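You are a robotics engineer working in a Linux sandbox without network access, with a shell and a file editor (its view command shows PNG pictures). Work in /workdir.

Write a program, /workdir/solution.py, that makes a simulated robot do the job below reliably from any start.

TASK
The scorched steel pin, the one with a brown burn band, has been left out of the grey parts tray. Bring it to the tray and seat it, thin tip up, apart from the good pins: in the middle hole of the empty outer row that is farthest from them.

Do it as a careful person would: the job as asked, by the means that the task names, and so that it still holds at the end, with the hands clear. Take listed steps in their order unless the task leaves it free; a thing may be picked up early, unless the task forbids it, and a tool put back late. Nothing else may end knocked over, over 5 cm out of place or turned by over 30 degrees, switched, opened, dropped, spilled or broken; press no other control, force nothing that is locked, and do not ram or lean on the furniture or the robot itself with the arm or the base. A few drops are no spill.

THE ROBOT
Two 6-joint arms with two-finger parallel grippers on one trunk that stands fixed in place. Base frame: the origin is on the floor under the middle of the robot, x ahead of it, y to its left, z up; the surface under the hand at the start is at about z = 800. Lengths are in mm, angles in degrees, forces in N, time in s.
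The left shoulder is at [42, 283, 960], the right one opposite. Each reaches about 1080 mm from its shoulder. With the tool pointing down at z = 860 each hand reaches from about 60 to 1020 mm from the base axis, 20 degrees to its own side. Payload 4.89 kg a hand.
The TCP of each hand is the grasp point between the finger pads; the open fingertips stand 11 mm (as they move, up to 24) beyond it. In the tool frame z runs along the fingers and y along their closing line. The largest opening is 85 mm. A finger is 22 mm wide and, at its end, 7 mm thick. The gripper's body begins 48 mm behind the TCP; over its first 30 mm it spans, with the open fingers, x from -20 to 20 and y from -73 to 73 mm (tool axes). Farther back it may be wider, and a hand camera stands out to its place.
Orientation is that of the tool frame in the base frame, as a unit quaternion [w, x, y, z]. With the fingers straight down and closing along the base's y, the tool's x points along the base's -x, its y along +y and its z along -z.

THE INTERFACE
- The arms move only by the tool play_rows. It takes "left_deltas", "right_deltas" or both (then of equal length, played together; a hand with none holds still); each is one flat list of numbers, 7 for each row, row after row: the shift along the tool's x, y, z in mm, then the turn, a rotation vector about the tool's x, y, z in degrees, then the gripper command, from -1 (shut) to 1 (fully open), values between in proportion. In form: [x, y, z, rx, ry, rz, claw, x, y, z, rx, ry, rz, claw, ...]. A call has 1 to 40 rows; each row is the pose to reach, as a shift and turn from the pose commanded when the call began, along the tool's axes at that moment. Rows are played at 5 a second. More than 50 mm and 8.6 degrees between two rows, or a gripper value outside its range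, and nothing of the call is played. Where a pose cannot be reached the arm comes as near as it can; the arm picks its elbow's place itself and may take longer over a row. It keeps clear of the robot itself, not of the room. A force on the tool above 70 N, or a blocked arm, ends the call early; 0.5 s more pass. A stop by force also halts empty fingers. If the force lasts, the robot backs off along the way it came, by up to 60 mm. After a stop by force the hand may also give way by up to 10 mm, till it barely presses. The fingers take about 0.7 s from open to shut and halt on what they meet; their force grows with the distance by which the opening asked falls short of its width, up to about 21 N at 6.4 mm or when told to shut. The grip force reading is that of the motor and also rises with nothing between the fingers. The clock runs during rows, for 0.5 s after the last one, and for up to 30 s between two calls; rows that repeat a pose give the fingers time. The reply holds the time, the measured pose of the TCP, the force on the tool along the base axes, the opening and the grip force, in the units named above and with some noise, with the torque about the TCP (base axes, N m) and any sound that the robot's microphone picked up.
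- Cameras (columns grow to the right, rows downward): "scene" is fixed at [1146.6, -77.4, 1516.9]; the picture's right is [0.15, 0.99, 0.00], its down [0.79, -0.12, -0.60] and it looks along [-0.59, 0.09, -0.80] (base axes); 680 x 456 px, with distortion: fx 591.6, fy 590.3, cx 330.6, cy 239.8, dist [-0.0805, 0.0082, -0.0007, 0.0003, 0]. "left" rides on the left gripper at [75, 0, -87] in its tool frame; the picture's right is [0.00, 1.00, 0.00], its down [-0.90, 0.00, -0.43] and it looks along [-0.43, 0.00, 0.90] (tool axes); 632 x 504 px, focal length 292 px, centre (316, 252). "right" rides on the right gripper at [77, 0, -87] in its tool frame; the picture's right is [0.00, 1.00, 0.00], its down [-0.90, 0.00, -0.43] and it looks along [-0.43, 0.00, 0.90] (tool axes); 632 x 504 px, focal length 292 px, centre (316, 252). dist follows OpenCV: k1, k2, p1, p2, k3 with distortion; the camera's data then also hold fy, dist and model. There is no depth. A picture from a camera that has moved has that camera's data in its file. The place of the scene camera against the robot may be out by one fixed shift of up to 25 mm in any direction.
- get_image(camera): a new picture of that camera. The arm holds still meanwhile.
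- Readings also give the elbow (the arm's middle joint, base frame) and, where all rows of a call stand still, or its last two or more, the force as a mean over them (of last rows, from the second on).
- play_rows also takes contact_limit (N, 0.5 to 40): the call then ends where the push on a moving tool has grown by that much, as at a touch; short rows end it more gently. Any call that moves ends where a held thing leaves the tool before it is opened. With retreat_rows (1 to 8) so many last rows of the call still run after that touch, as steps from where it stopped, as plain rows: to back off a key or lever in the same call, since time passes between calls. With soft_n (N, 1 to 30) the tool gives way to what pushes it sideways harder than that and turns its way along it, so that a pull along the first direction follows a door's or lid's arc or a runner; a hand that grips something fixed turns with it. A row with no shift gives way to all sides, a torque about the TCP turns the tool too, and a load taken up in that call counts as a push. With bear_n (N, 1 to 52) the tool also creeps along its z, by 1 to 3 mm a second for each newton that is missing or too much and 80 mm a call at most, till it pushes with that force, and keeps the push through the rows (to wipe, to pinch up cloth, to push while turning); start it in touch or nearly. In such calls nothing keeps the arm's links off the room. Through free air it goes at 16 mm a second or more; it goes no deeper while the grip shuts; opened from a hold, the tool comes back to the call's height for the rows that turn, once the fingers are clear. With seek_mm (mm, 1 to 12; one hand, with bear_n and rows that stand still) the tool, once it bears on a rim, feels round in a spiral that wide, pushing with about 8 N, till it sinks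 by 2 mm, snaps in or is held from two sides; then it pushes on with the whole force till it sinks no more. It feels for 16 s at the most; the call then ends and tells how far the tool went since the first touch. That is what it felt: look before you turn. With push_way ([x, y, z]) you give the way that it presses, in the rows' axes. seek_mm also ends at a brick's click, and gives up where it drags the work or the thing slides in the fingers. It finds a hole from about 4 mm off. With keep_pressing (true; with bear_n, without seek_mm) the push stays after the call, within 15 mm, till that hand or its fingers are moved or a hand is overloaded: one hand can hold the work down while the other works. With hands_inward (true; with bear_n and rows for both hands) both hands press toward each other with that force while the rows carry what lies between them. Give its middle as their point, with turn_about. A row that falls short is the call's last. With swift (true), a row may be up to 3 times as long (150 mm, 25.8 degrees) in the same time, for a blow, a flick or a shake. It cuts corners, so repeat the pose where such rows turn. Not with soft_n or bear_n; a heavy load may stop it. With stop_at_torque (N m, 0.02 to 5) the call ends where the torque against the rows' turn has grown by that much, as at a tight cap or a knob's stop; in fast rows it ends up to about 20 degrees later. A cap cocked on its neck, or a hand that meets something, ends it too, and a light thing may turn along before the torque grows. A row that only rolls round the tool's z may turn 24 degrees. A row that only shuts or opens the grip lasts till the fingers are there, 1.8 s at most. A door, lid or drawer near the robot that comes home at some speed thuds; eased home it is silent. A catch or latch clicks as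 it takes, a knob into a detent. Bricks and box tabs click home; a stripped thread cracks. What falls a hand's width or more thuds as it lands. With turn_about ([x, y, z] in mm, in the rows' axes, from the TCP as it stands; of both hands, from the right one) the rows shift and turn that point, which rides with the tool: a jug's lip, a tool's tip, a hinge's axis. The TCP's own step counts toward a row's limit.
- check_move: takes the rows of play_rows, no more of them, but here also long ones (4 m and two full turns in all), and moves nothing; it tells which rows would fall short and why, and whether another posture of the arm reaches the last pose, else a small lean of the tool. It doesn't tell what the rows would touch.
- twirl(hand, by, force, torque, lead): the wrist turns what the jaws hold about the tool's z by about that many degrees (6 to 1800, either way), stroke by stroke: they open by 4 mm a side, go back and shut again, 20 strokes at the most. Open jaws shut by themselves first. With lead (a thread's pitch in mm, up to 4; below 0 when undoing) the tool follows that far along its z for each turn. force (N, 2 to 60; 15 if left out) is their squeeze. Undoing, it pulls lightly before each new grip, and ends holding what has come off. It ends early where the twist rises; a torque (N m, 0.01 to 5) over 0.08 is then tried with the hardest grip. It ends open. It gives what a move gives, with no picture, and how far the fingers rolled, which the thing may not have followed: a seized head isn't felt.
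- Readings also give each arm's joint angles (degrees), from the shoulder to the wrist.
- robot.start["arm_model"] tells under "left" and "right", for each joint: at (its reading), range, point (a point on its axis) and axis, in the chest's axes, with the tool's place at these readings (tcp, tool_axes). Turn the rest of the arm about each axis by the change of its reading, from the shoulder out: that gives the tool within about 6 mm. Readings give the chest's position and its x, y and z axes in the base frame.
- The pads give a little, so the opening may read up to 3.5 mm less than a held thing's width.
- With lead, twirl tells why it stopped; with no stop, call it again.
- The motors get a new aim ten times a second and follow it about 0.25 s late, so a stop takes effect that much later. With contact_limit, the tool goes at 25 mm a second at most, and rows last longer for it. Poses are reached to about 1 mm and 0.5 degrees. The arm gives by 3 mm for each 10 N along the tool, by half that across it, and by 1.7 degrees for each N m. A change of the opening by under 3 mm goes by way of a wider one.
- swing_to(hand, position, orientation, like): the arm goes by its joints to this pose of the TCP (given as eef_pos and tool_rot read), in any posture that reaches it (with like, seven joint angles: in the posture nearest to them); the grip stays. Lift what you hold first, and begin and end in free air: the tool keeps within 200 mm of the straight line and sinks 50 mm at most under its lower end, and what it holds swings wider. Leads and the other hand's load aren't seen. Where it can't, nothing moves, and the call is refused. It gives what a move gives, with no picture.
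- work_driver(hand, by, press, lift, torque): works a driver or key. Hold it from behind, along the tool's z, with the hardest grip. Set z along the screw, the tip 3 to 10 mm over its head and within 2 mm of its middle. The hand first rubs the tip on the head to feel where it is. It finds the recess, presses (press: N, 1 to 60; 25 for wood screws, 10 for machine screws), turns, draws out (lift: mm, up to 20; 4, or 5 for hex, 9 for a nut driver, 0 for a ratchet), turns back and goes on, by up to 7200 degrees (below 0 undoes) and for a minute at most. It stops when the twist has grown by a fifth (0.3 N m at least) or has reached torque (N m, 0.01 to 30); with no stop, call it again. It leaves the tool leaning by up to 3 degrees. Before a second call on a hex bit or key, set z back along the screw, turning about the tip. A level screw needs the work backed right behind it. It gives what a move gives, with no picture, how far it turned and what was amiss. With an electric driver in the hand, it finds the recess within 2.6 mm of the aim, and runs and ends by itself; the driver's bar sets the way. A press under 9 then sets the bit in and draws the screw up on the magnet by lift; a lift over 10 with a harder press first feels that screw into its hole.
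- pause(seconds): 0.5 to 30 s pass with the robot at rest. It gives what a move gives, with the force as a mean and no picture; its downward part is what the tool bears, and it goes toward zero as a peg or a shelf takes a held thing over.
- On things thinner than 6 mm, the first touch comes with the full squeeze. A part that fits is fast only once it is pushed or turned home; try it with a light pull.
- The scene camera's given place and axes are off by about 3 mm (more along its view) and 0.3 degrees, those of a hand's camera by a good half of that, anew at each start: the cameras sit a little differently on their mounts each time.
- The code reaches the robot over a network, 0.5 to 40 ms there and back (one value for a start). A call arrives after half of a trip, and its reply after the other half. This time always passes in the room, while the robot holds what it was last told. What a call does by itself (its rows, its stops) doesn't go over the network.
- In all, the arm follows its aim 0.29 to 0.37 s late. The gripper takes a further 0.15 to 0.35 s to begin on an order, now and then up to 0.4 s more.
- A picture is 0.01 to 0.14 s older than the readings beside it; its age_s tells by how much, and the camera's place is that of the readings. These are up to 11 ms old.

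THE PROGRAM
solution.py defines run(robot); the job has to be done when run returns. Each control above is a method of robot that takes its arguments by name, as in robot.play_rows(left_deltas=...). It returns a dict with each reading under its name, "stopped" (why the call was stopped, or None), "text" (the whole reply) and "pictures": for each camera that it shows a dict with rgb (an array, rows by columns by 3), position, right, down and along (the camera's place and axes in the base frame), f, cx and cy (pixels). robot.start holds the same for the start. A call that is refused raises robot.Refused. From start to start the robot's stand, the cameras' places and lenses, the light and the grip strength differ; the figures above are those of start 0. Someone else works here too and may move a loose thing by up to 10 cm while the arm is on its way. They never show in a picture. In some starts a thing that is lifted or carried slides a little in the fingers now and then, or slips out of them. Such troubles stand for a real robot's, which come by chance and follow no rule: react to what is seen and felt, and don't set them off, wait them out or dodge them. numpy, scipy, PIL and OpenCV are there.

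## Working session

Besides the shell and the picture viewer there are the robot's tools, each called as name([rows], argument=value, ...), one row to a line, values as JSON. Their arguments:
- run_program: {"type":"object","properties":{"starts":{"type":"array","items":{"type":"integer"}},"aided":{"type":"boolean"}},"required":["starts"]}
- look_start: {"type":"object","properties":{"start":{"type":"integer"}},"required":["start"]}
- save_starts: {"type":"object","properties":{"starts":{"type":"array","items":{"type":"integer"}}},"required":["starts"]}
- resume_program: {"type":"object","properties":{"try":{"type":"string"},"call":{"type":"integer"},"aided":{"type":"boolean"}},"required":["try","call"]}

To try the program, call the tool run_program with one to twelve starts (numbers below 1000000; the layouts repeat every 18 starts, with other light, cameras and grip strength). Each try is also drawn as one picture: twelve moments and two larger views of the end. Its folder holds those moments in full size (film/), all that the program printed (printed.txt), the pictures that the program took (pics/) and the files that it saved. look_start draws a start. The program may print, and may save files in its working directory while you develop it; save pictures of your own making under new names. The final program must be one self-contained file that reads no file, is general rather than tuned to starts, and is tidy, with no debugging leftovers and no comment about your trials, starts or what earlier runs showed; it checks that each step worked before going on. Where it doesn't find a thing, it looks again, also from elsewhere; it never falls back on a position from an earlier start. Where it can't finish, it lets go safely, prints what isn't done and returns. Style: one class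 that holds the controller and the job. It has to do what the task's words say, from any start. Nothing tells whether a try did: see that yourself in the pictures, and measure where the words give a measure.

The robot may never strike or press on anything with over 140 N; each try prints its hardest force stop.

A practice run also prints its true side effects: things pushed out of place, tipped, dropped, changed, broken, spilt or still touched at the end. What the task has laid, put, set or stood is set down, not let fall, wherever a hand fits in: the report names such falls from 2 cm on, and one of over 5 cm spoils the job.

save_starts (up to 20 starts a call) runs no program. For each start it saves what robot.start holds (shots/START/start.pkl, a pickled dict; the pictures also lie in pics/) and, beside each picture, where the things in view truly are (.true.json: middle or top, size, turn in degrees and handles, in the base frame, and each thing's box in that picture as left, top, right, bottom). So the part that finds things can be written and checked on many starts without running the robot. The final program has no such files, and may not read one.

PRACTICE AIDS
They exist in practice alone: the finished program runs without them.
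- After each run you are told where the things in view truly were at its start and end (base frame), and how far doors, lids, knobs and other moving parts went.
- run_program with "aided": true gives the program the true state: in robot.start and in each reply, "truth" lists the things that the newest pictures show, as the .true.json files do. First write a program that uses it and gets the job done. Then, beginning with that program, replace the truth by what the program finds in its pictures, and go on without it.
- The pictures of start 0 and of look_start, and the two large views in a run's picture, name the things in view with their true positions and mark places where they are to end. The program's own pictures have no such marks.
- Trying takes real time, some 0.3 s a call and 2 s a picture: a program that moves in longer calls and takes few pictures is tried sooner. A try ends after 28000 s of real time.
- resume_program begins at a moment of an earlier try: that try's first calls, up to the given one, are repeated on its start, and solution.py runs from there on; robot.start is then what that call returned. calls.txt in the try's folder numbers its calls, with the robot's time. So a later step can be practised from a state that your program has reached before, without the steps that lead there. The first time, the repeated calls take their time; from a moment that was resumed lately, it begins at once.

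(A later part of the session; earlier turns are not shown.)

```bash
cd /workdir && wc -l solution_clean.py && sed -n 1,420p solution_clean.py
```

```text
1154 solution_clean.py
"""Seat the scorched pin, thin tip up, in the parts tray's outer row farthest from the good pins.

The left hand grips the lying pin with a lean, so that it can turn the pin upright and still stay
above the tray. A pin that lies awkwardly is first laid down in the open. Lengths are in mm and
angles in degrees. A step that fails raises RuntimeError, and the job goes on from a fresh look.
"""
from types import SimpleNamespace

import cv2
import numpy as np
from scipy.optimize import least_squares
from scipy.spatial.transform import Rotation

UP = np.array([0.0, 0.0, 1.0])

# The room: the bench's rough height, where things are looked for, and the doorway the arm keeps to.
BENCH_Z = 800.0
WORK_AREA = np.array([[480.0, -400.0], [1250.0, 460.0]])
DOORWAY_X, DOORWAY_Y = 570.0, (-370.0, 480.0)

# The pin, measured along its axis from the blunt foot.
PIN_RADIUS, BAND_RADIUS, TIP_RADIUS = 6.0, 5.6, 2.15
FOOT_BEVEL, BAND_FROM, BAND_TO, TIP_FROM, TIP_TO, PIN_LENGTH = 1.2, 29.0, 42.0, 47.0, 64.4, 65.0
BAND_MIDDLE = (BAND_FROM + BAND_TO) / 2

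# The tray: ROWS rows of COLUMNS chamfered holes in a plate with two handles.
ROWS, COLUMNS, ROW_PITCH, COLUMN_PITCH = 9, 13, 31.75, 20.32
PITCHES = np.array([ROW_PITCH, COLUMN_PITCH])
TRAY_HEIGHT, HOLE_DEPTH, CHAMFER = 39.0, 16.0, 2.2
PLATE_HALF, HANDLES_HALF = np.array([142.5, 179.0]), np.array([72.0, 217.0])

# The blue rack beside the pin.
RACK_HALF, RACK_HEIGHT = np.array([62.0, 37.0]), 25.0

# The grip for seating: the fingers' lean on the lying pin, the place on it, and the pads' reach past its axis.
GRIP_LEAN, GRIP_ALONG, GRIP_DEPTH = 30.0, 36.5, 5.3
PAD_HALF, FULL_OPENING, PICK_OPENING = 11.0, 85.0, 32.0

# How far short of a grip the hand stops for a last look.
HOVER = 42.0

MAX_ATTEMPTS = 30


def unit(vector):
    return vector / np.maximum(np.linalg.norm(vector, axis=-1, keepdims=True), 1e-9)


def heading(angle):
    """Level unit vectors at the given angles from the base's x."""
    angle = np.radians(angle)
    return np.stack([np.cos(angle), np.sin(angle), np.zeros_like(angle)], axis=-1)


def level_axes(yaw):
    return heading(np.array([yaw, yaw + 90.0]))


def bearing(vector):
    return float(np.degrees(np.arctan2(vector[1], vector[0])))


def rotation(vector):
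    """The matrix of a rotation vector in degrees."""
    return cv2.Rodrigues(np.radians(np.asarray(vector, float)))[0]


def rotation_vector(matrix):
    return Rotation.from_matrix(matrix).as_rotvec(degrees=True)


def turn_between(one, other):
    """The least turn that takes one direction to the other."""
    return rotation(unit(np.cross(one, other)) * np.degrees(np.arccos(np.clip(one @ other, -1.0, 1.0))))


def grid_of(*ranges):
    return np.stack(np.meshgrid(*ranges, indexing="ij"), axis=-1).reshape(-1, len(ranges))


def band_of(pin):
    return pin.foot + BAND_MIDDLE * pin.axis


def hand_axes(azimuth, lean, roll=0.0):
    """Fingers leaning from straight down toward the azimuth; at roll 0 the camera is underneath."""
    return Rotation.from_euler("ZYZ", [azimuth, 180.0 - lean, roll], degrees=True).as_matrix()


def finger_reach(opening):
    """How far the fingertips stand beyond the TCP; their linkage swings them forward as they shut."""
    return float(np.sqrt(57.15 ** 2 - (opening / 2 - 4.6) ** 2)) - 32.8


def in_work_area(points):
    return np.all((points[..., :2] > WORK_AREA[0]) & (points[..., :2] < WORK_AREA[1]), axis=-1)


def box_distance(box, points):
    """Level distance of points from an upright box, negative within its outline."""
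    local = np.abs((points - box.middle) @ level_axes(box.yaw).T) - box.half
    return np.linalg.norm(np.maximum(local, 0), axis=-1) + np.minimum(local.max(axis=-1), 0)


class PinSeater:
    """The controller and the job."""

    def __init__(self, robot):
        self.robot = robot
        self.setbacks = (RuntimeError, np.linalg.LinAlgError, robot.Refused)
        self.state = robot.start
        self.aim = {hand: self.pose(hand) for hand in ("left", "right")}
        self.opening = FULL_OPENING
        self.bench_z = BENCH_Z
        self.tray = None
        self.tray_lost = True
        self.rack = None
        self.held = None
        self.last_seen = None
        self.tried_grips = []
        self.picture_shifts = []

        model, chest = robot.start["arm_model"]["left"], np.array(robot.start["chest position"])
        self.turning = [index for index, (low, high) in enumerate(model["range"]) if high > low]
        self.arm = SimpleNamespace(
            home=np.array(model["at"])[self.turning], limits=np.array(model["range"])[self.turning],
            points=np.array(model["point"])[self.turning] + chest, axes=unit(np.array(model["axis"])[self.turning]),
            tcp=np.array(model["tcp"]) + chest, tool=np.array(model["tool_axes"]).T)
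        place, axes = self.pose()
        camera = robot.start["pictures"]["left"]
        self.camera_place = axes.T @ (camera["position"] - place)
        self.camera_sight = axes.T @ unit(np.array(camera["along"]) - 0.25 * np.array(camera["down"]))
        self.update_rack(self.view_of(camera, FULL_OPENING))

    # ---------------------------------------------------------------- the job

    def run(self):
        for _ in range(MAX_ATTEMPTS):
            try:
                if self.attempt():
                    self.withdraw()
                    print("The scorched pin is seated, tip up, in the middle of the outer row.")
                    return
            except self.setbacks as setback:
                print(f"Setback: {setback}")
                self.let_go()
        self.withdraw()
        print("Not done: the scorched pin is not seated in the tray.")

    def attempt(self):
        """Take the job on from how things stand. Returns whether the pin is seen to be seated."""
        if self.tray_lost:
            self.make_room()
            self.find_tray()
        pin = self.find_pin()
        if pin.standing and np.linalg.norm((pin.foot - self.tray.origin)[:2]) < 8 and self.is_seated():
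            return True
        if not self.pick_up(pin).for_seating:
            self.lay_down()
            return False
        self.turn_upright()
        self.check_before_seating()
        self.insert()
        self.release()
        if not self.is_seated():
            raise RuntimeError("the pin doesn't show seated in its hole")
        return True

    def make_room(self):
        """Draw the idle hand back from the doorway, and the working hand away from its side wall."""
        self.move(np.minimum(self.pose("right")[0], [DOORWAY_X - 100, -250, np.inf]), hand="right")
        self.move(np.minimum(self.pose()[0], [np.inf, DOORWAY_Y[1] - 250, np.inf]))

    def find_tray(self):
        for x, y, z, azimuth in ((860, -90, 190, -15), (880, -110, 160, -25), (810, -30, 220, -20),
                                 (900, -40, 200, -5), (780, -120, 190, -20), (860, 80, 220, 0)):
            place, axes = np.array([x, y, self.bench_z + z], float), hand_axes(azimuth, 30)
            if self.try_travel(place, axes):
                tray = self.spot_tray(self.look())
                if tray is not None:
                    self.tray, self.tray_lost = tray, False
                    return
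        raise RuntimeError("the tray's empty outer row wasn't found")

    def find_pin(self):
        """The pin as seen from close by; other cameras and other places are tried until it shows."""
        for place, distance in self.places_to_look():
            for _ in range(3):
                pin = self.spot_pin(self.look()) if self.go_look_at(place, distance) else None
                if pin is None:
                    break
                self.last_seen = band_of(pin)
                if distance < 250 and np.linalg.norm(band_of(pin) - place) < 45:
                    return pin
                place, distance = band_of(pin), 200
        raise RuntimeError("the scorched pin wasn't found")

    def places_to_look(self):
        if self.last_seen is None:
            pictures = self.robot.start["pictures"]
            views = (self.view_of(pictures[name], None if name == "scene" else FULL_OPENING)
                     for name in ("left", "scene", "right"))
        else:
            yield self.last_seen, 220
            yield self.last_seen, 340
            views = (self.look(name) for name in ("scene", "right"))
        for view in views:
            pin = self.spot_pin(view)
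            if pin is not None:
                yield band_of(pin), 200
        grid = grid_of((600, 720, 840, 960, 1080), (-240, -80, 80, 240), [self.bench_z])
        around = self.tray.origin if self.last_seen is None else self.last_seen
        for place in grid[np.argsort(np.linalg.norm(grid - around, axis=1))]:
            yield place, 260

    def go_look_at(self, point, distance):
        """Bring the hand camera to that distance from the point, looking down as steeply as reach allows."""
        ahead = bearing(point - self.arm.points[0])
        for lean in (5, 20, 35, 50):
            for azimuth in (0.0, ahead, ahead - 30):
                axes = hand_axes(azimuth, lean)
                place = point - axes @ (self.camera_place + distance * self.camera_sight)
                if self.is_free(place - 10 * UP, axes, FULL_OPENING) and self.try_travel(place, axes, FULL_OPENING):
                    return True
        return False

    # ---------------------------------------------------------------- picking up and laying down

    def pick_up(self, pin):
        """Grip the pin, looking again at each stage of the approach, and lift it. Returns the grip used."""
        pin, grip = self.hover_over(pin)
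        pin = self.close_in(pin, grip)
        place, axes = self.pose()
        self.set_opening(grip.width - 12)
        if abs(self.state["left_width"] - grip.width + 0.7) > 2.5:
            self.set_opening(grip.opening)
            raise RuntimeError("the fingers didn't close on the pin as planned")
        foot, axis = axes.T @ (pin.foot - place), axes.T @ pin.axis
        if grip.width < PIN_LENGTH:
            foot, axis = foot * [1, 0, 1], unit(axis * [1, 0, 1])
        self.held = SimpleNamespace(foot=foot, axis=axis, width=self.state["left_width"],
                                    level_axes=hand_axes(0, GRIP_LEAN) if pin.standing else axes)
        self.tried_grips = []
        if not pin.standing:
            self.slide_clear(pin)
        self.move(self.pose()[0] + (35 * pin.axis if pin.standing else 25 * UP), step=8)
        return grip

    def hover_over(self, pin):
        """Bring the open hand to just short of a grip, following the pin if it has been moved. Returns both."""
        grip = None
        for _ in range(5):
            grip = self.choose_grip(pin, grip)
            self.travel(grip.place + HOVER * grip.way, grip.axes, grip.opening)
            seen = self.spot_pin(self.look(fingers_as_marks=True), pin)
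            if seen is None:
                self.tried_grips.append((band_of(pin), grip.rank))
                raise RuntimeError("the pin is no longer where it was seen")
            self.last_seen = band_of(seen)
            if np.linalg.norm(seen.foot - pin.foot) > 8 or seen.axis @ pin.axis < 0.995:
                grip = None
            elif (refined := self.choose_grip(seen, grip)).rank == grip.rank:
                self.tried_grips.append((band_of(seen), grip.rank))
                return seen, refined
            else:
                grip = refined
            pin = seen
        raise RuntimeError("the pin doesn't lie still")

    def grips(self, pin):
        """Ways to grip the pin, the best first. The first ones are fit for seating it, the others for moving it."""
        def grip(axes, along, opening, for_seating=False, width=2 * PIN_RADIUS, aside=0.0):
            place = pin.foot + along * pin.axis - axes @ self.pad_point(axes, width, pin.standing, aside)
            return SimpleNamespace(place=place, axes=axes, way=-axes[:, 2] if pin.standing else UP, along=along,
                                   width=width, opening=opening, for_seating=for_seating)

        if pin.standing:
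            tilt = turn_between(UP, pin.axis)
            return [grip(tilt @ hand_axes(azimuth, 90 - GRIP_LEAN, 180), GRIP_ALONG, PICK_OPENING, True)
                    for azimuth in (-55, -40, -70, -20, 0, 25, -90, 50)]
        azimuth, openings, rolls = bearing(-pin.axis), (PICK_OPENING, 22.0), (0, 180)
        leans = (0, 15, -15, 30, -30, 45, -45, 60, -60)
        seating = [grip(hand_axes(azimuth, GRIP_LEAN), GRIP_ALONG, opening, True) for opening in openings]
        across = [grip(hand_axes(azimuth, lean, roll), along, opening)
                  for lean in leans for along in (22.0, 36.0, 6.0) for opening in openings for roll in rolls]
        by_the_ends = [grip(hand_axes(azimuth + 90, lean, roll), PIN_LENGTH / 2, 76.0, width=PIN_LENGTH, aside=aside)
                       for aside in (0.0, -0.65, 0.65) for lean in leans for roll in rolls]
        by_the_tip = [grip(hand_axes(azimuth, lean, roll), (TIP_FROM + TIP_TO) / 2, 18.0, width=2 * TIP_RADIUS)
                      for lean in leans for roll in rolls]
        return seating + across + by_the_ends + by_the_tip

    def choose_grip(self, pin, earlier=None):
        """The best grip with room for the hand that hasn't been tried here in vain; the earlier one if it still fits."""
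        tried = {rank for band, rank in self.tried_grips if np.linalg.norm(band - band_of(pin)) < 20}
        options = list(enumerate(self.grips(pin)))
        for margin in (3.0, -1.0):
            for rank, grip in ([options[earlier.rank]] if earlier else []) + options:
                axes, opening = grip.axes, grip.opening
                fits = (rank not in tried and self.is_free(grip.place + HOVER * grip.way, axes, opening) and all(
                    self.is_free(grip.place + back * grip.way, axes, opening, margin=margin) for back in (3, 20)))
                if fits and (grip.for_seating or self.resting_pose(
                        axes, axes.T @ (pin.foot - grip.place), axes.T @ pin.axis, opening)):
                    grip.rank = rank
                    return grip
        self.tried_grips = []
        raise RuntimeError("the hand has no room to grip the pin where it lies")

    @staticmethod
    def pad_point(axes, width, standing, aside=0.0):
        """The point of the pads, in the tool's frame, that meets the pin's axis; their lowest corner clears the bench."""
        slope = hand_axes(0, GRIP_LEAN)[2] if standing else axes[2]
        span = min(2.5 / max(abs(slope[0]), 0.1), PAD_HALF)
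        x = aside * span - np.sign(slope[0]) * (PAD_HALF - span)
        return np.array([x, 0.0, finger_reach(width) + (GRIP_DEPTH - (PAD_HALF - abs(x)) * abs(slope[0])) / slope[2]])

    def close_in(self, pin, grip):
        """Set the open fingers round the pin, feeling for what it lies on. Returns the pin as seen from there."""
        self.settle(grip.place + HOVER * grip.way, grip.axes, 1.0)
        if self.move(grip.place + (0 if pin.standing else 5) * grip.way, step=5, contact_limit=4):
            raise RuntimeError("the fingers met something on their way to the pin")
        height = grip.place[2]
        if not pin.standing:
            if not self.move(grip.place - 12 * UP, step=1, contact_limit=3):
                raise RuntimeError("the fingers felt nothing under the pin")
            swing = (finger_reach(grip.width) - finger_reach(grip.opening)) * -grip.axes[2, 2]
            height = self.pose()[0][2] + swing + PIN_RADIUS - GRIP_DEPTH
            pin.foot = pin.foot + (height - grip.place[2]) * UP
            self.move(np.append(grip.place[:2], height + 0.5))
        view = self.look(fingers_as_marks=True)
        seen = self.refit_pin(view, self.best_pose_near(view, pin))
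        if seen.match < 0.5 or np.linalg.norm(band_of(seen) - band_of(pin)) > 7:
            raise RuntimeError("the pin doesn't show between the fingers")
        self.settle(np.append((grip.place + seen.foot + grip.along * (seen.axis - pin.axis) - pin.foot)[:2], height),
                    grip.axes, 0.7)
        return seen

    def slide_clear(self, pin):
        """Draw a pin that lies against or partly under something out into the open before lifting it."""
        points = pin.foot + np.linspace(0, PIN_LENGTH, 6)[:, None] * pin.axis
        ways = heading(np.arange(0, 360, 15.0))
        if self.clearance(points + 12 * UP).min() > 9:
            return
        for length in range(10, 80, 10):
            gaps = [self.clearance(points + 12 * UP + length * way).min() for way in ways]
            if max(gaps) > 12:
                if self.move(self.pose()[0] + UP + length * ways[np.argmax(gaps)], step=4, contact_limit=8):
                    raise RuntimeError("the pin is caught on something")
                return

    def open_spots(self):
        """Places on the bench in front of the tray on the working hand's side, the farthest from the goal first."""
        inward, sideways = level_axes(self.tray.yaw)
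        spots = np.array([self.tray.origin - 105 * inward + aside * np.sign(sideways[1]) * sideways
                          for aside in (235, 180, 120, 60)])
        spots[:, 2] = self.bench_z
        return spots[self.clearance(spots + 30 * UP) > 29]

    def resting_pose(self, axes, foot, axis, opening):
        """A pose that lays a pin, held level with these axes, in the open; if it can, with its tip toward the robot."""
        lying = bearing(-axes @ axis)
        for azimuths in ((-10, -35, 15), (lying, lying + 30, lying - 30)):
            for spot in self.open_spots():
                for azimuth in azimuths:
                    turned = rotation((azimuth - lying) * UP) @ axes
                    place = spot + PIN_RADIUS * UP - turned @ (foot + PIN_LENGTH / 2 * axis)
                    if all(self.is_free(place + rise * UP, turned, opening, with_pin=False) for rise in (8, 40)):
                        return place, turned
        return None

    def lay_down(self):
        held = self.held
        pose = self.resting_pose(held.level_axes, held.foot, held.axis, held.width + 12)
        if pose is None:
            raise RuntimeError("there is no room to lay the pin down")
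        place, axes = pose
        self.travel(place + 22 * UP, axes)
        if not self.move(place + 5 * UP, step=3, contact_limit=3):
            self.move(place - 12 * UP, step=1, contact_limit=3)
        self.held = None
        self.set_opening(held.width + 14)
        self.move(self.pose()[0] + 40 * UP, step=10)

    def let_go(self):
        """After a setback: lay the pin down if it is still held, and lift the hand clear."""
        try:
            if self.held is not None:
                self.move(self.pose()[0] + 25 * UP, step=8)
                self.lay_down()
                return
        except self.setbacks as setback:
            print(f"Setback: {setback}")
        try:
            if self.held is not None:
                self.move(self.pose()[0] - 150 * UP, step=4, contact_limit=3)
                self.held = None
            self.set_opening(max(self.state["left_width"] + 12 * (self.opening < 22), 22))
            self.move(self.pose()[0] + 50 * UP, step=10)
        except self.setbacks as setback:
            print(f"Setback: {setback}")

    def withdraw(self):
        place, axes = self.pose()
        try:
            self.move(np.array([min(place[0], DOORWAY_X + 180), place[1], max(place[2], self.bench_z + 200)]), axes)
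        except self.setbacks as setback:
            print(f"The hand didn't withdraw fully: {setback}")

    # ---------------------------------------------------------------- seating

    def held_pin(self):
        place, axes = self.pose()
        return SimpleNamespace(foot=place + axes @ self.held.foot, axis=axes @ self.held.axis)

    def upright_pose(self, foot, azimuth):
        """The hand's pose that holds the pin upright with its foot there."""
        axes = hand_axes(azimuth, 90 - GRIP_LEAN, 180)
        axes = turn_between(axes @ self.held.axis, UP) @ axes
        return foot - axes @ self.held.foot, axes

    def seating_azimuth(self):
```

```bash
cd /workdir && sed -n 420,800p solution_clean.py
```

```text
    def seating_azimuth(self):
        """Fingers nearly along the row, where the camera sees the tip against the plain plate."""
        for angle in (-65, -55, -45, -30, 0, 30, 55):
            azimuth = self.tray.yaw + angle
            axes = hand_axes(azimuth, 90 - GRIP_LEAN, 180)
            place = self.tray.origin + (GRIP_ALONG - HOLE_DEPTH) * UP - axes @ self.pad_point(axes, 12.0, True)
            if all(self.is_free(place + rise * UP, axes, 26.0, with_pin=False) for rise in (4, 40)):
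                return azimuth
        raise RuntimeError("the goal hole is out of reach")

    def measure_held_pin(self, view):
        """Note how the pin now sits in the fingers, and whether it can still be seated from that grip."""
        place, axes = self.pose()
        expected = self.held_pin()
        pin = self.fit_held_pin(view, expected, axes[:, 1])
        if pin.match < 0.55:
            raise RuntimeError("the pin doesn't show properly in the fingers")
        ends = [self.project(view, p.foot + np.outer([0, PIN_LENGTH], p.axis)) for p in (expected, pin)]
        share = 1.0 if np.abs(ends[1] - ends[0]).max() > 2.0 else 0.5
        self.held.foot = self.held.foot + share * axes.T @ (pin.foot - expected.foot)
        self.held.axis = unit(self.held.axis + share * axes.T @ (pin.axis - expected.axis))
        lowest_corner = np.array([-PAD_HALF, 0.0, finger_reach(12.0)])
        lean = np.degrees(np.arctan2(-self.held.axis[2], self.held.axis[0]))
        if (lowest_corner - self.held.foot) @ self.held.axis < 11 or abs(lean - GRIP_LEAN) > 12:
            raise RuntimeError("the pin has slid too far in the fingers")

    def turn_upright(self):
        """Turn the pin tip up while carrying it toward the goal, low over the open bench."""
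        for spot in self.open_spots()[::-1]:
            for azimuth in (self.seating_azimuth(), -45, -30):
                if self.try_travel(*self.upright_pose(spot + 15 * UP, azimuth)):
                    return
        raise RuntimeError("there is no room to turn the pin upright")

    def check_before_seating(self):
        """Look how the pin sits in the fingers and whether the tray is still there, if need be from nearer by."""
        view = self.look()
        self.measure_held_pin(view)
        if not view.shows_tray:
            before = self.tray.origin - 65 * heading(self.tray.yaw) + 14 * UP
            self.travel(*self.upright_pose(before, self.seating_azimuth()))
            self.sight_pin_and_tray()

    def sight_pin_and_tray(self):
        view = self.look()
        self.measure_held_pin(view)
        if not view.shows_tray:
            self.tray_lost = True
            raise RuntimeError("the tray doesn't show where it was found")

    def line_up(self, azimuth):
        """Hold the pin's foot just over the goal, judging both from the same picture."""
        for _ in range(4):
            self.sight_pin_and_tray()
            pin = self.held_pin()
            if np.linalg.norm((pin.foot - self.tray.origin)[:2]) < 0.7 and pin.axis[2] > np.cos(np.radians(1.5)):
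                return
            self.settle(*self.upright_pose(self.tray.origin + 7 * UP, azimuth), 0.6)

    def depth(self):
        return self.tray.origin[2] - self.held_pin().foot[2]

    def insert(self):
        """Lower the pin to the hole's floor; where it lands on the rim, line up again and feel for the hole."""
        azimuth = self.seating_azimuth()
        self.travel(*self.upright_pose(self.tray.origin + 11 * UP, azimuth))
        for feel in (False, False, True, True):
            self.line_up(azimuth)
            bottom = self.pose()[0] - (HOLE_DEPTH + 5 - self.depth()) * UP
            touched = self.move(bottom, step=1.2, contact_limit=6)
            if feel and self.depth() < 8:
                place, axes = self.pose()
                self.play([(place, axes)] * 2, bear_n=10, seek_mm=4, push_way=(axes.T @ -UP).tolist())
            if touched and 5 < self.depth() < HOLE_DEPTH - 2.5:
                self.move(np.append(self.pose()[0][:2], bottom[2]), step=1.0, contact_limit=10, soft_n=3)
            if self.depth() > 9:
                return
            self.move(self.pose()[0] + (self.depth() + 8) * UP, step=3)
        raise RuntimeError("the pin didn't go into the hole")

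    def release(self):
        self.last_seen = self.tray.origin + (BAND_MIDDLE - HOLE_DEPTH) * UP
        self.held = None
        self.set_opening(PICK_OPENING)
        place, axes = self.pose()
        self.move(place - 35 * axes[:, 2] + 3 * UP, step=8)

    def is_seated(self):
        """Look whether the pin stands free, tip up, on the floor of the goal hole."""
        axes = hand_axes(self.seating_azimuth(), 90 - GRIP_LEAN, 180)
        for back in (70, 45):
            self.travel(self.tray.origin + 35 * UP - back * axes[:, 2], axes, PICK_OPENING)
            view = self.look()
            if view.shows_tray:
                seated = SimpleNamespace(foot=self.tray.origin - HOLE_DEPTH * UP, axis=UP)
                pin = self.fit_pin(view, seated, heading(0.0), (4, 0.5, 0.5), (1.5, 1.5))
                if pin.match > 0.55 and np.linalg.norm(pin.foot - seated.foot) < 3.5:
                    return True
        return False

    # ---------------------------------------------------------------- moving

    def pose(self, hand="left"):
        w, x, y, z = self.state[f"{hand}_tool_rot"]
        return np.array(self.state[f"{hand}_eef_pos"], float), Rotation.from_quat([x, y, z, w]).as_matrix()

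    def origin_of_rows(self, hand):
        """Rows count from the measured pose, unless the arm has fallen short of its last aim."""
        (place, axes), (aim_place, aim_axes) = self.pose(hand), self.aim[hand]
        near = np.linalg.norm(place - aim_place) < 8 and np.linalg.norm(rotation_vector(axes.T @ aim_axes)) < 3
        return (place, axes) if near else (aim_place, aim_axes)

    def play(self, poses, hand="left", **options):
        """Play the poses as rows. Returns whether a touch that was asked for ended them."""
        claw = 2 * self.opening / FULL_OPENING - 1 if hand == "left" else 1.0
        for first in range(0, len(poses), 40):
            place, axes = self.origin_of_rows(hand)
            rows = [[*axes.T @ (p - place), *rotation_vector(axes.T @ a), claw] for p, a in poses[first:first + 40]]
            self.state = self.robot.play_rows(**{f"{hand}_deltas": np.ravel(rows).tolist()}, **options)
            stopped = self.state["stopped"]
            self.aim[hand] = self.pose(hand) if stopped or "bear_n" in options else poses[first + len(rows) - 1]
            if self.held is not None:
                self.check_grip(stopped or "")
            if stopped and not options:
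                raise RuntimeError(stopped)
            if stopped:
                return True
        return False

    def check_grip(self, stopped):
        """Notice from the opening and the robot's report whether the pin has gone or hangs by its thin tip alone."""
        held, width = self.held, self.state["left_width"]
        self.last_seen = band_of(self.held_pin())
        if width < max(2.5, held.width - 10) or "left the tool" in stopped:
            self.held = None
            self.last_seen[2] = self.bench_z
            raise RuntimeError("the pin slipped out of the fingers")
        if width < held.width - 4:
            held.foot, held.width = held.foot - (TIP_FROM + 8 - GRIP_ALONG) * held.axis, width
            raise RuntimeError("the pin has slid too far in the fingers")

    def follow(self, waypoints, step=30.0, hand="left", **options):
        """Go in straight lines through the waypoints. Returns whether a touch that was asked for ended the move."""
        place, axes = self.origin_of_rows(hand)
        poses = []
        for next_place, next_axes in waypoints:
            shift, swing = next_place - place, rotation_vector(axes.T @ next_axes)
            count = int(np.ceil(max(np.linalg.norm(shift) / step, np.linalg.norm(swing) / 7.5, 0.1)))
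            poses += [(place + shift * k / count, axes @ rotation(swing * k / count)) for k in range(1, count + 1)]
            place, axes = next_place, next_axes
        if self.play(poses + poses[-1:], hand, **options):
            return True
        reached_place, reached_axes = self.pose(hand)
        if np.linalg.norm(reached_place - place) > 8 or np.linalg.norm(rotation_vector(axes.T @ reached_axes)) > 3:
            raise RuntimeError("the arm fell short of its aim")
        return False

    def move(self, place, axes=None, hand="left", **options):
        return self.follow([(place, self.pose(hand)[1] if axes is None else axes)], hand=hand, **options)

    def settle(self, place, axes, tolerance):
        """A short move, repeated until the hand is there."""
        for _ in range(3):
            at_place, at_axes = self.pose()
            if np.linalg.norm(at_place - place) < tolerance and np.linalg.norm(rotation_vector(at_axes.T @ axes)) < 0.7:
                return
            self.move(place, axes, step=8)

    def set_opening(self, opening):
        self.opening = float(np.clip(opening, 0.0, FULL_OPENING))
        self.play([self.origin_of_rows("left")] * 5)

    def travel(self, place, axes, opening=None):
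        if not self.try_travel(place, axes, opening):
            raise RuntimeError("there is no free way for the arm")

    def try_travel(self, place, axes, opening=None):
        """Go to a pose by a way that keeps clear of things, rising over them only as far as it must, if there is one."""
        start_place, start_axes = self.pose()
        opening = self.opening if opening is None else opening
        widest = max(opening, self.state["left_width"])
        step = 30.0 if self.held is None else 20.0
        if not self.is_free(place, axes, opening):
            return False
        top = max(start_place[2], place[2])
        for level in (-np.inf, top, top + 20, top + 50, top + 100, top + 180):
            ends = [(np.append(p[:2], max(p[2], level)), a) for p, a in ((start_place, start_axes), (place, axes))]
            way = self.way_between(*ends, widest, step)
            if way is not None:
                if level > start_place[2] + 1:
                    self.move(*ends[0], step=step)
                self.opening = opening
                self.follow(way + [(place, axes)], step)
                return True
        return False

    def way_between(self, start, end, opening, step):
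        """Poses from start to end, turning as the joints' ranges allow, or None if something is in the way."""
        first, last = self.joints_for(*start, margin=0.0), self.joints_for(*end, margin=0.0)
        if first is None or last is None:
            return None
        count = int(np.ceil(max(np.linalg.norm(end[0] - start[0]) / (0.9 * step), np.abs(last - first).max() / 6, 1)))
        for straight in (True, False):
            way = []
            for share in np.arange(1, count + 1) / count:
                joints = first + share * (last - first)
                place, axes = self.forward(joints)[:2]
                if straight:
                    place = start[0] + share * (end[0] - start[0])
                if not self.is_free(place, axes, opening, seed=joints):
                    break
                way.append((place, axes))
            else:
                return way[:-1] + [end]
        return None

    # ---------------------------------------------------------------- the arm and what is in its way

    def forward(self, joints):
        """The tool's pose at these joint angles, with a point on each joint's axis and that axis."""
        turned, shift, points, axes = np.eye(3), np.zeros(3), [], []
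        for point, axis, angle in zip(self.arm.points, self.arm.axes, joints - self.arm.home):
            points.append(turned @ point + shift)
            axes.append(turned @ axis)
            turned = turned @ rotation(axis * angle)
            shift = points[-1] - turned @ point
        return turned @ self.arm.tcp + shift, turned @ self.arm.tool, np.array(points), np.array(axes)

    def joints_for(self, place, axes, seed=None, margin=4.0):
        """Joint angles for a pose in the arm's starting posture, clear of limits and singular poses, or None."""
        joints = np.array(self.arm.home if seed is None else seed)
        for _ in range(40):
            at_place, at_axes, points, spins = self.forward(joints)
            miss = np.concatenate([place - at_place, 200 * np.radians(rotation_vector(axes @ at_axes.T))])
            if np.linalg.norm(miss) < 0.2:
                if seed is None:
                    joints[5] = (joints[5] + 180) % 360 - 180
                inside = np.all((joints > self.arm.limits[:, 0] + margin) & (joints < self.arm.limits[:, 1] - margin))
                return joints if inside and joints[2] > 4 * margin and abs(joints[4] - 90) < 85 - 4 * margin else None
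            jacobian = np.vstack([np.cross(spins, at_place - points).T, 200 * spins.T])
            change = np.degrees(jacobian.T @ np.linalg.solve(jacobian @ jacobian.T + 25 * np.eye(6), miss))
            joints += change * min(1.0, 15 / np.abs(change).max())
        return None

    def plate(self):
        return SimpleNamespace(middle=self.hole_at(self.tray, ((ROWS - 1) / 2, 0)), yaw=self.tray.yaw,
                               half=PLATE_HALF, top=self.tray.origin[2])

    def obstacles(self):
        boxes = [SimpleNamespace(middle=np.array([DOORWAY_X + 1000, y + 1000 * np.sign(y), 0]), yaw=0.0,
                                 half=np.array([1000, 1000]), top=3000.0) for y in DOORWAY_Y]
        if self.rack is not None:
            boxes.append(self.rack)
        if self.tray is not None:
            plate, first = self.plate(), self.tray.first_filled_row
            boxes += [plate, SimpleNamespace(middle=plate.middle, yaw=plate.yaw, half=HANDLES_HALF, top=plate.top),
                      SimpleNamespace(middle=self.hole_at(self.tray, ((first + ROWS - 1) / 2, 0)), yaw=plate.yaw,
                                      half=np.array([(ROWS - first) * ROW_PITCH, COLUMNS * COLUMN_PITCH]) / 2,
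                                      top=plate.top + PIN_LENGTH - HOLE_DEPTH + 5)]
        return boxes

    def clearance(self, points, margin=0.0):
        """Each point's distance from the bench and from the things on it, widened by the margin."""
        gaps = points[:, 2] - self.bench_z
        for box in self.obstacles():
            beside, above = box_distance(box, points) - margin, points[:, 2] - box.top
            gaps = np.minimum(gaps, np.hypot(np.maximum(beside, 0), np.maximum(above, 0))
                              + np.minimum(np.maximum(beside, above), 0))
        return gaps

    @staticmethod
    def hand_shape(opening):
        """Balls (x, y, z in the tool's frame, radius) that cover the fingers, the body, the camera and the wrist."""
        tip, half = finger_reach(opening), opening / 2
        balls = [(x, side * (half + y), tip - back, 2.0) for x in (-PAD_HALF, 0, PAD_HALF) for side in (-1, 1)
                 for y, back in ((0, 0), (7, 0), (12, 6), (13, 14), (13, 26), (15, 38), (27, 50))]
        balls += [(x, side * y, z, 5.0) for x in (-19, 19) for side in (-1, 1)
                  for y, z in ((half + 30, -40), (68, -55), (68, -75), (30, -50))]
        balls += [(x, y, z, 4.0) for x in (-60, 62, 102) for y in (-20, 0, 20) for z in (-75, -118)]
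        return np.array(balls + [(0, 0, z, 48.0) for z in (-110, -150, -195, -240, -260)])

    def is_free(self, place, axes, opening=None, with_pin=True, seed=None, margin=0.0):
        """Whether the arm reaches the pose with the hand, the held pin and its links clear of things."""
        balls = self.hand_shape(self.state["left_width"] if opening is None else opening)
        if with_pin and self.held is not None:
            balls = np.vstack([balls, [(*self.held.foot + s * self.held.axis, 9.0) for s in (5, 25, 45, 62)]])
        if np.any(self.clearance(place + balls[:, :3] @ axes.T, margin) < balls[:, 3]):
            return False
        joints = self.joints_for(place, axes, seed, 4.0 if seed is None else 2.0)
        if joints is None:
            return False
        points = self.forward(joints)[2]
        links = np.vstack([np.linspace(points[2], points[3], 6), np.linspace(points[3], points[4], 3),
                           np.linspace(points[4], points[5], 3), points[3] + 20 * unit(points[3] - points[4]),
                           points[4] - 20 * unit(points[5] - points[4])])
        return bool(np.all(self.clearance(links) > 60))

    # ---------------------------------------------------------------- pictures

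    def look(self, camera="left", fingers_as_marks=False):
        picture = self.robot.get_image(camera=camera)["pictures"][camera]
        view = self.view_of(picture, None if camera == "scene" else self.state[f"{camera}_width"])
        if camera == "left":
            if fingers_as_marks:
                self.sight_fingertips(view)
            if self.picture_shifts:
                view.centre += np.median(self.picture_shifts, axis=0)
            self.update_rack(view)
            view.shows_tray = self.tray is not None and self.update_tray(view)
        return view

    def sight_fingertips(self, view):
        """Note how far the fingertips show from where they should: the camera sits a little off on its mount."""
        place, axes = self.pose()
        half, tip = view.opening / 2, finger_reach(view.opening)
        offsets = np.arange(-12, 12.1, 0.25)

        def darkening(marks, way, shift):
            pixels = self.project(view, place + np.array(marks) @ axes.T) + shift + offsets[:, None, None] * way
            drop = (self.sample(view.tone, pixels - way) - self.sample(view.tone, pixels + way)).mean(axis=1)
            return offsets[np.argmax(drop)] * way, drop.max()

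        down, clarity = darkening([(9.8, side * (half + y), tip) for side in (-1, 1) for y in (1.5, 3, 4.5)],
                                  np.array([0.0, 1.0]), 0.0)
        sides = [darkening([(x, side * half, tip) for x in (7, 4, 1, -2, -5)], np.array([side, 0.0]), down)
                 for side in (-1, 1)]
        if min(clarity, sides[0][1], sides[1][1]) > 0.15 and abs(sides[0][0][0] - sides[1][0][0]) < 4.5:
            self.picture_shifts.append(down + (sides[0][0] + sides[1][0]) / 2)

    @staticmethod
    def view_of(picture, opening=None):
        """A picture with maps of its brightness and brownness; opening is that of a hand camera's fingers."""
        rgb = cv2.GaussianBlur(picture["rgb"].astype(np.float32), (0, 0), 0.6)
        light = rgb.mean(axis=2)
        return SimpleNamespace(
            light=light, tone=np.log(light + 8.0), opening=opening,
            brown=np.log((rgb[..., 0] + 12.0) / (rgb[..., 2] + 12.0)),
            place=np.array(picture["position"], float),
            axes=np.array([picture["right"], picture["down"], picture["along"]], float),
            focal=np.array([picture["f"], picture.get("fy", picture["f"])], float),
            centre=np.array([picture["cx"], picture["cy"]], float),
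            dist=np.array(picture.get("dist", np.zeros(5)), float))

    @staticmethod
    def project(view, points):
        """Pixels of base-frame points; those out of the lens's field land outside the picture."""
        x, y, z = np.moveaxis((points - view.place) @ view.axes.T, -1, 0)
        z = np.maximum(z, 1e-3)
        x, y = np.clip(x / z, -1.3, 1.3), np.clip(y / z, -1.3, 1.3)
        if view.dist.any():
            k1, k2, p1, p2, k3 = view.dist
            r2 = x * x + y * y
            capped = np.minimum(r2, 0.8)
            gain = 1 + capped * (k1 + capped * (k2 + capped * k3))
            x, y = (x * gain + 2 * p1 * x * y + p2 * (r2 + 2 * x * x),
                    y * gain + 2 * p2 * x * y + p1 * (r2 + 2 * y * y))
        return np.stack([x, y], axis=-1) * view.focal + view.centre

    @staticmethod
    def on_level(view, pixels, z):
        """Where the pixels' rays meet the level z."""
        flat = ((pixels - view.centre) / view.focal).reshape(-1, 1, 2)
        flat = cv2.undistortPoints(flat, np.eye(3), view.dist).reshape(-1, 2)
        rays = np.column_stack([flat, np.ones(len(flat))]) @ view.axes
        return view.place + rays * ((z - view.place[2]) / np.minimum(rays[:, 2:], -1e-3))

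    @staticmethod
    def sample(image, pixels):
        flat = pixels.reshape(-1, 2).astype(np.float32)
        table = np.resize(flat, (len(flat) // 1024 + 1, 1024, 2))
        values = cv2.remap(image, table, None, cv2.INTER_LINEAR, borderMode=cv2.BORDER_REPLICATE)
        return values.ravel()[:len(flat)].reshape(pixels.shape[:-1])

    @staticmethod
    def in_sight(view, pixels):
        """Whether pixels lie in the picture and not on the camera's own gripper."""
        u, v = pixels[..., 0], pixels[..., 1]
        height, width = view.light.shape
        seen = (u > 1) & (u < width - 2) & (v > 1) & (v < height - 2)
        if view.opening is None:
            return seen
```

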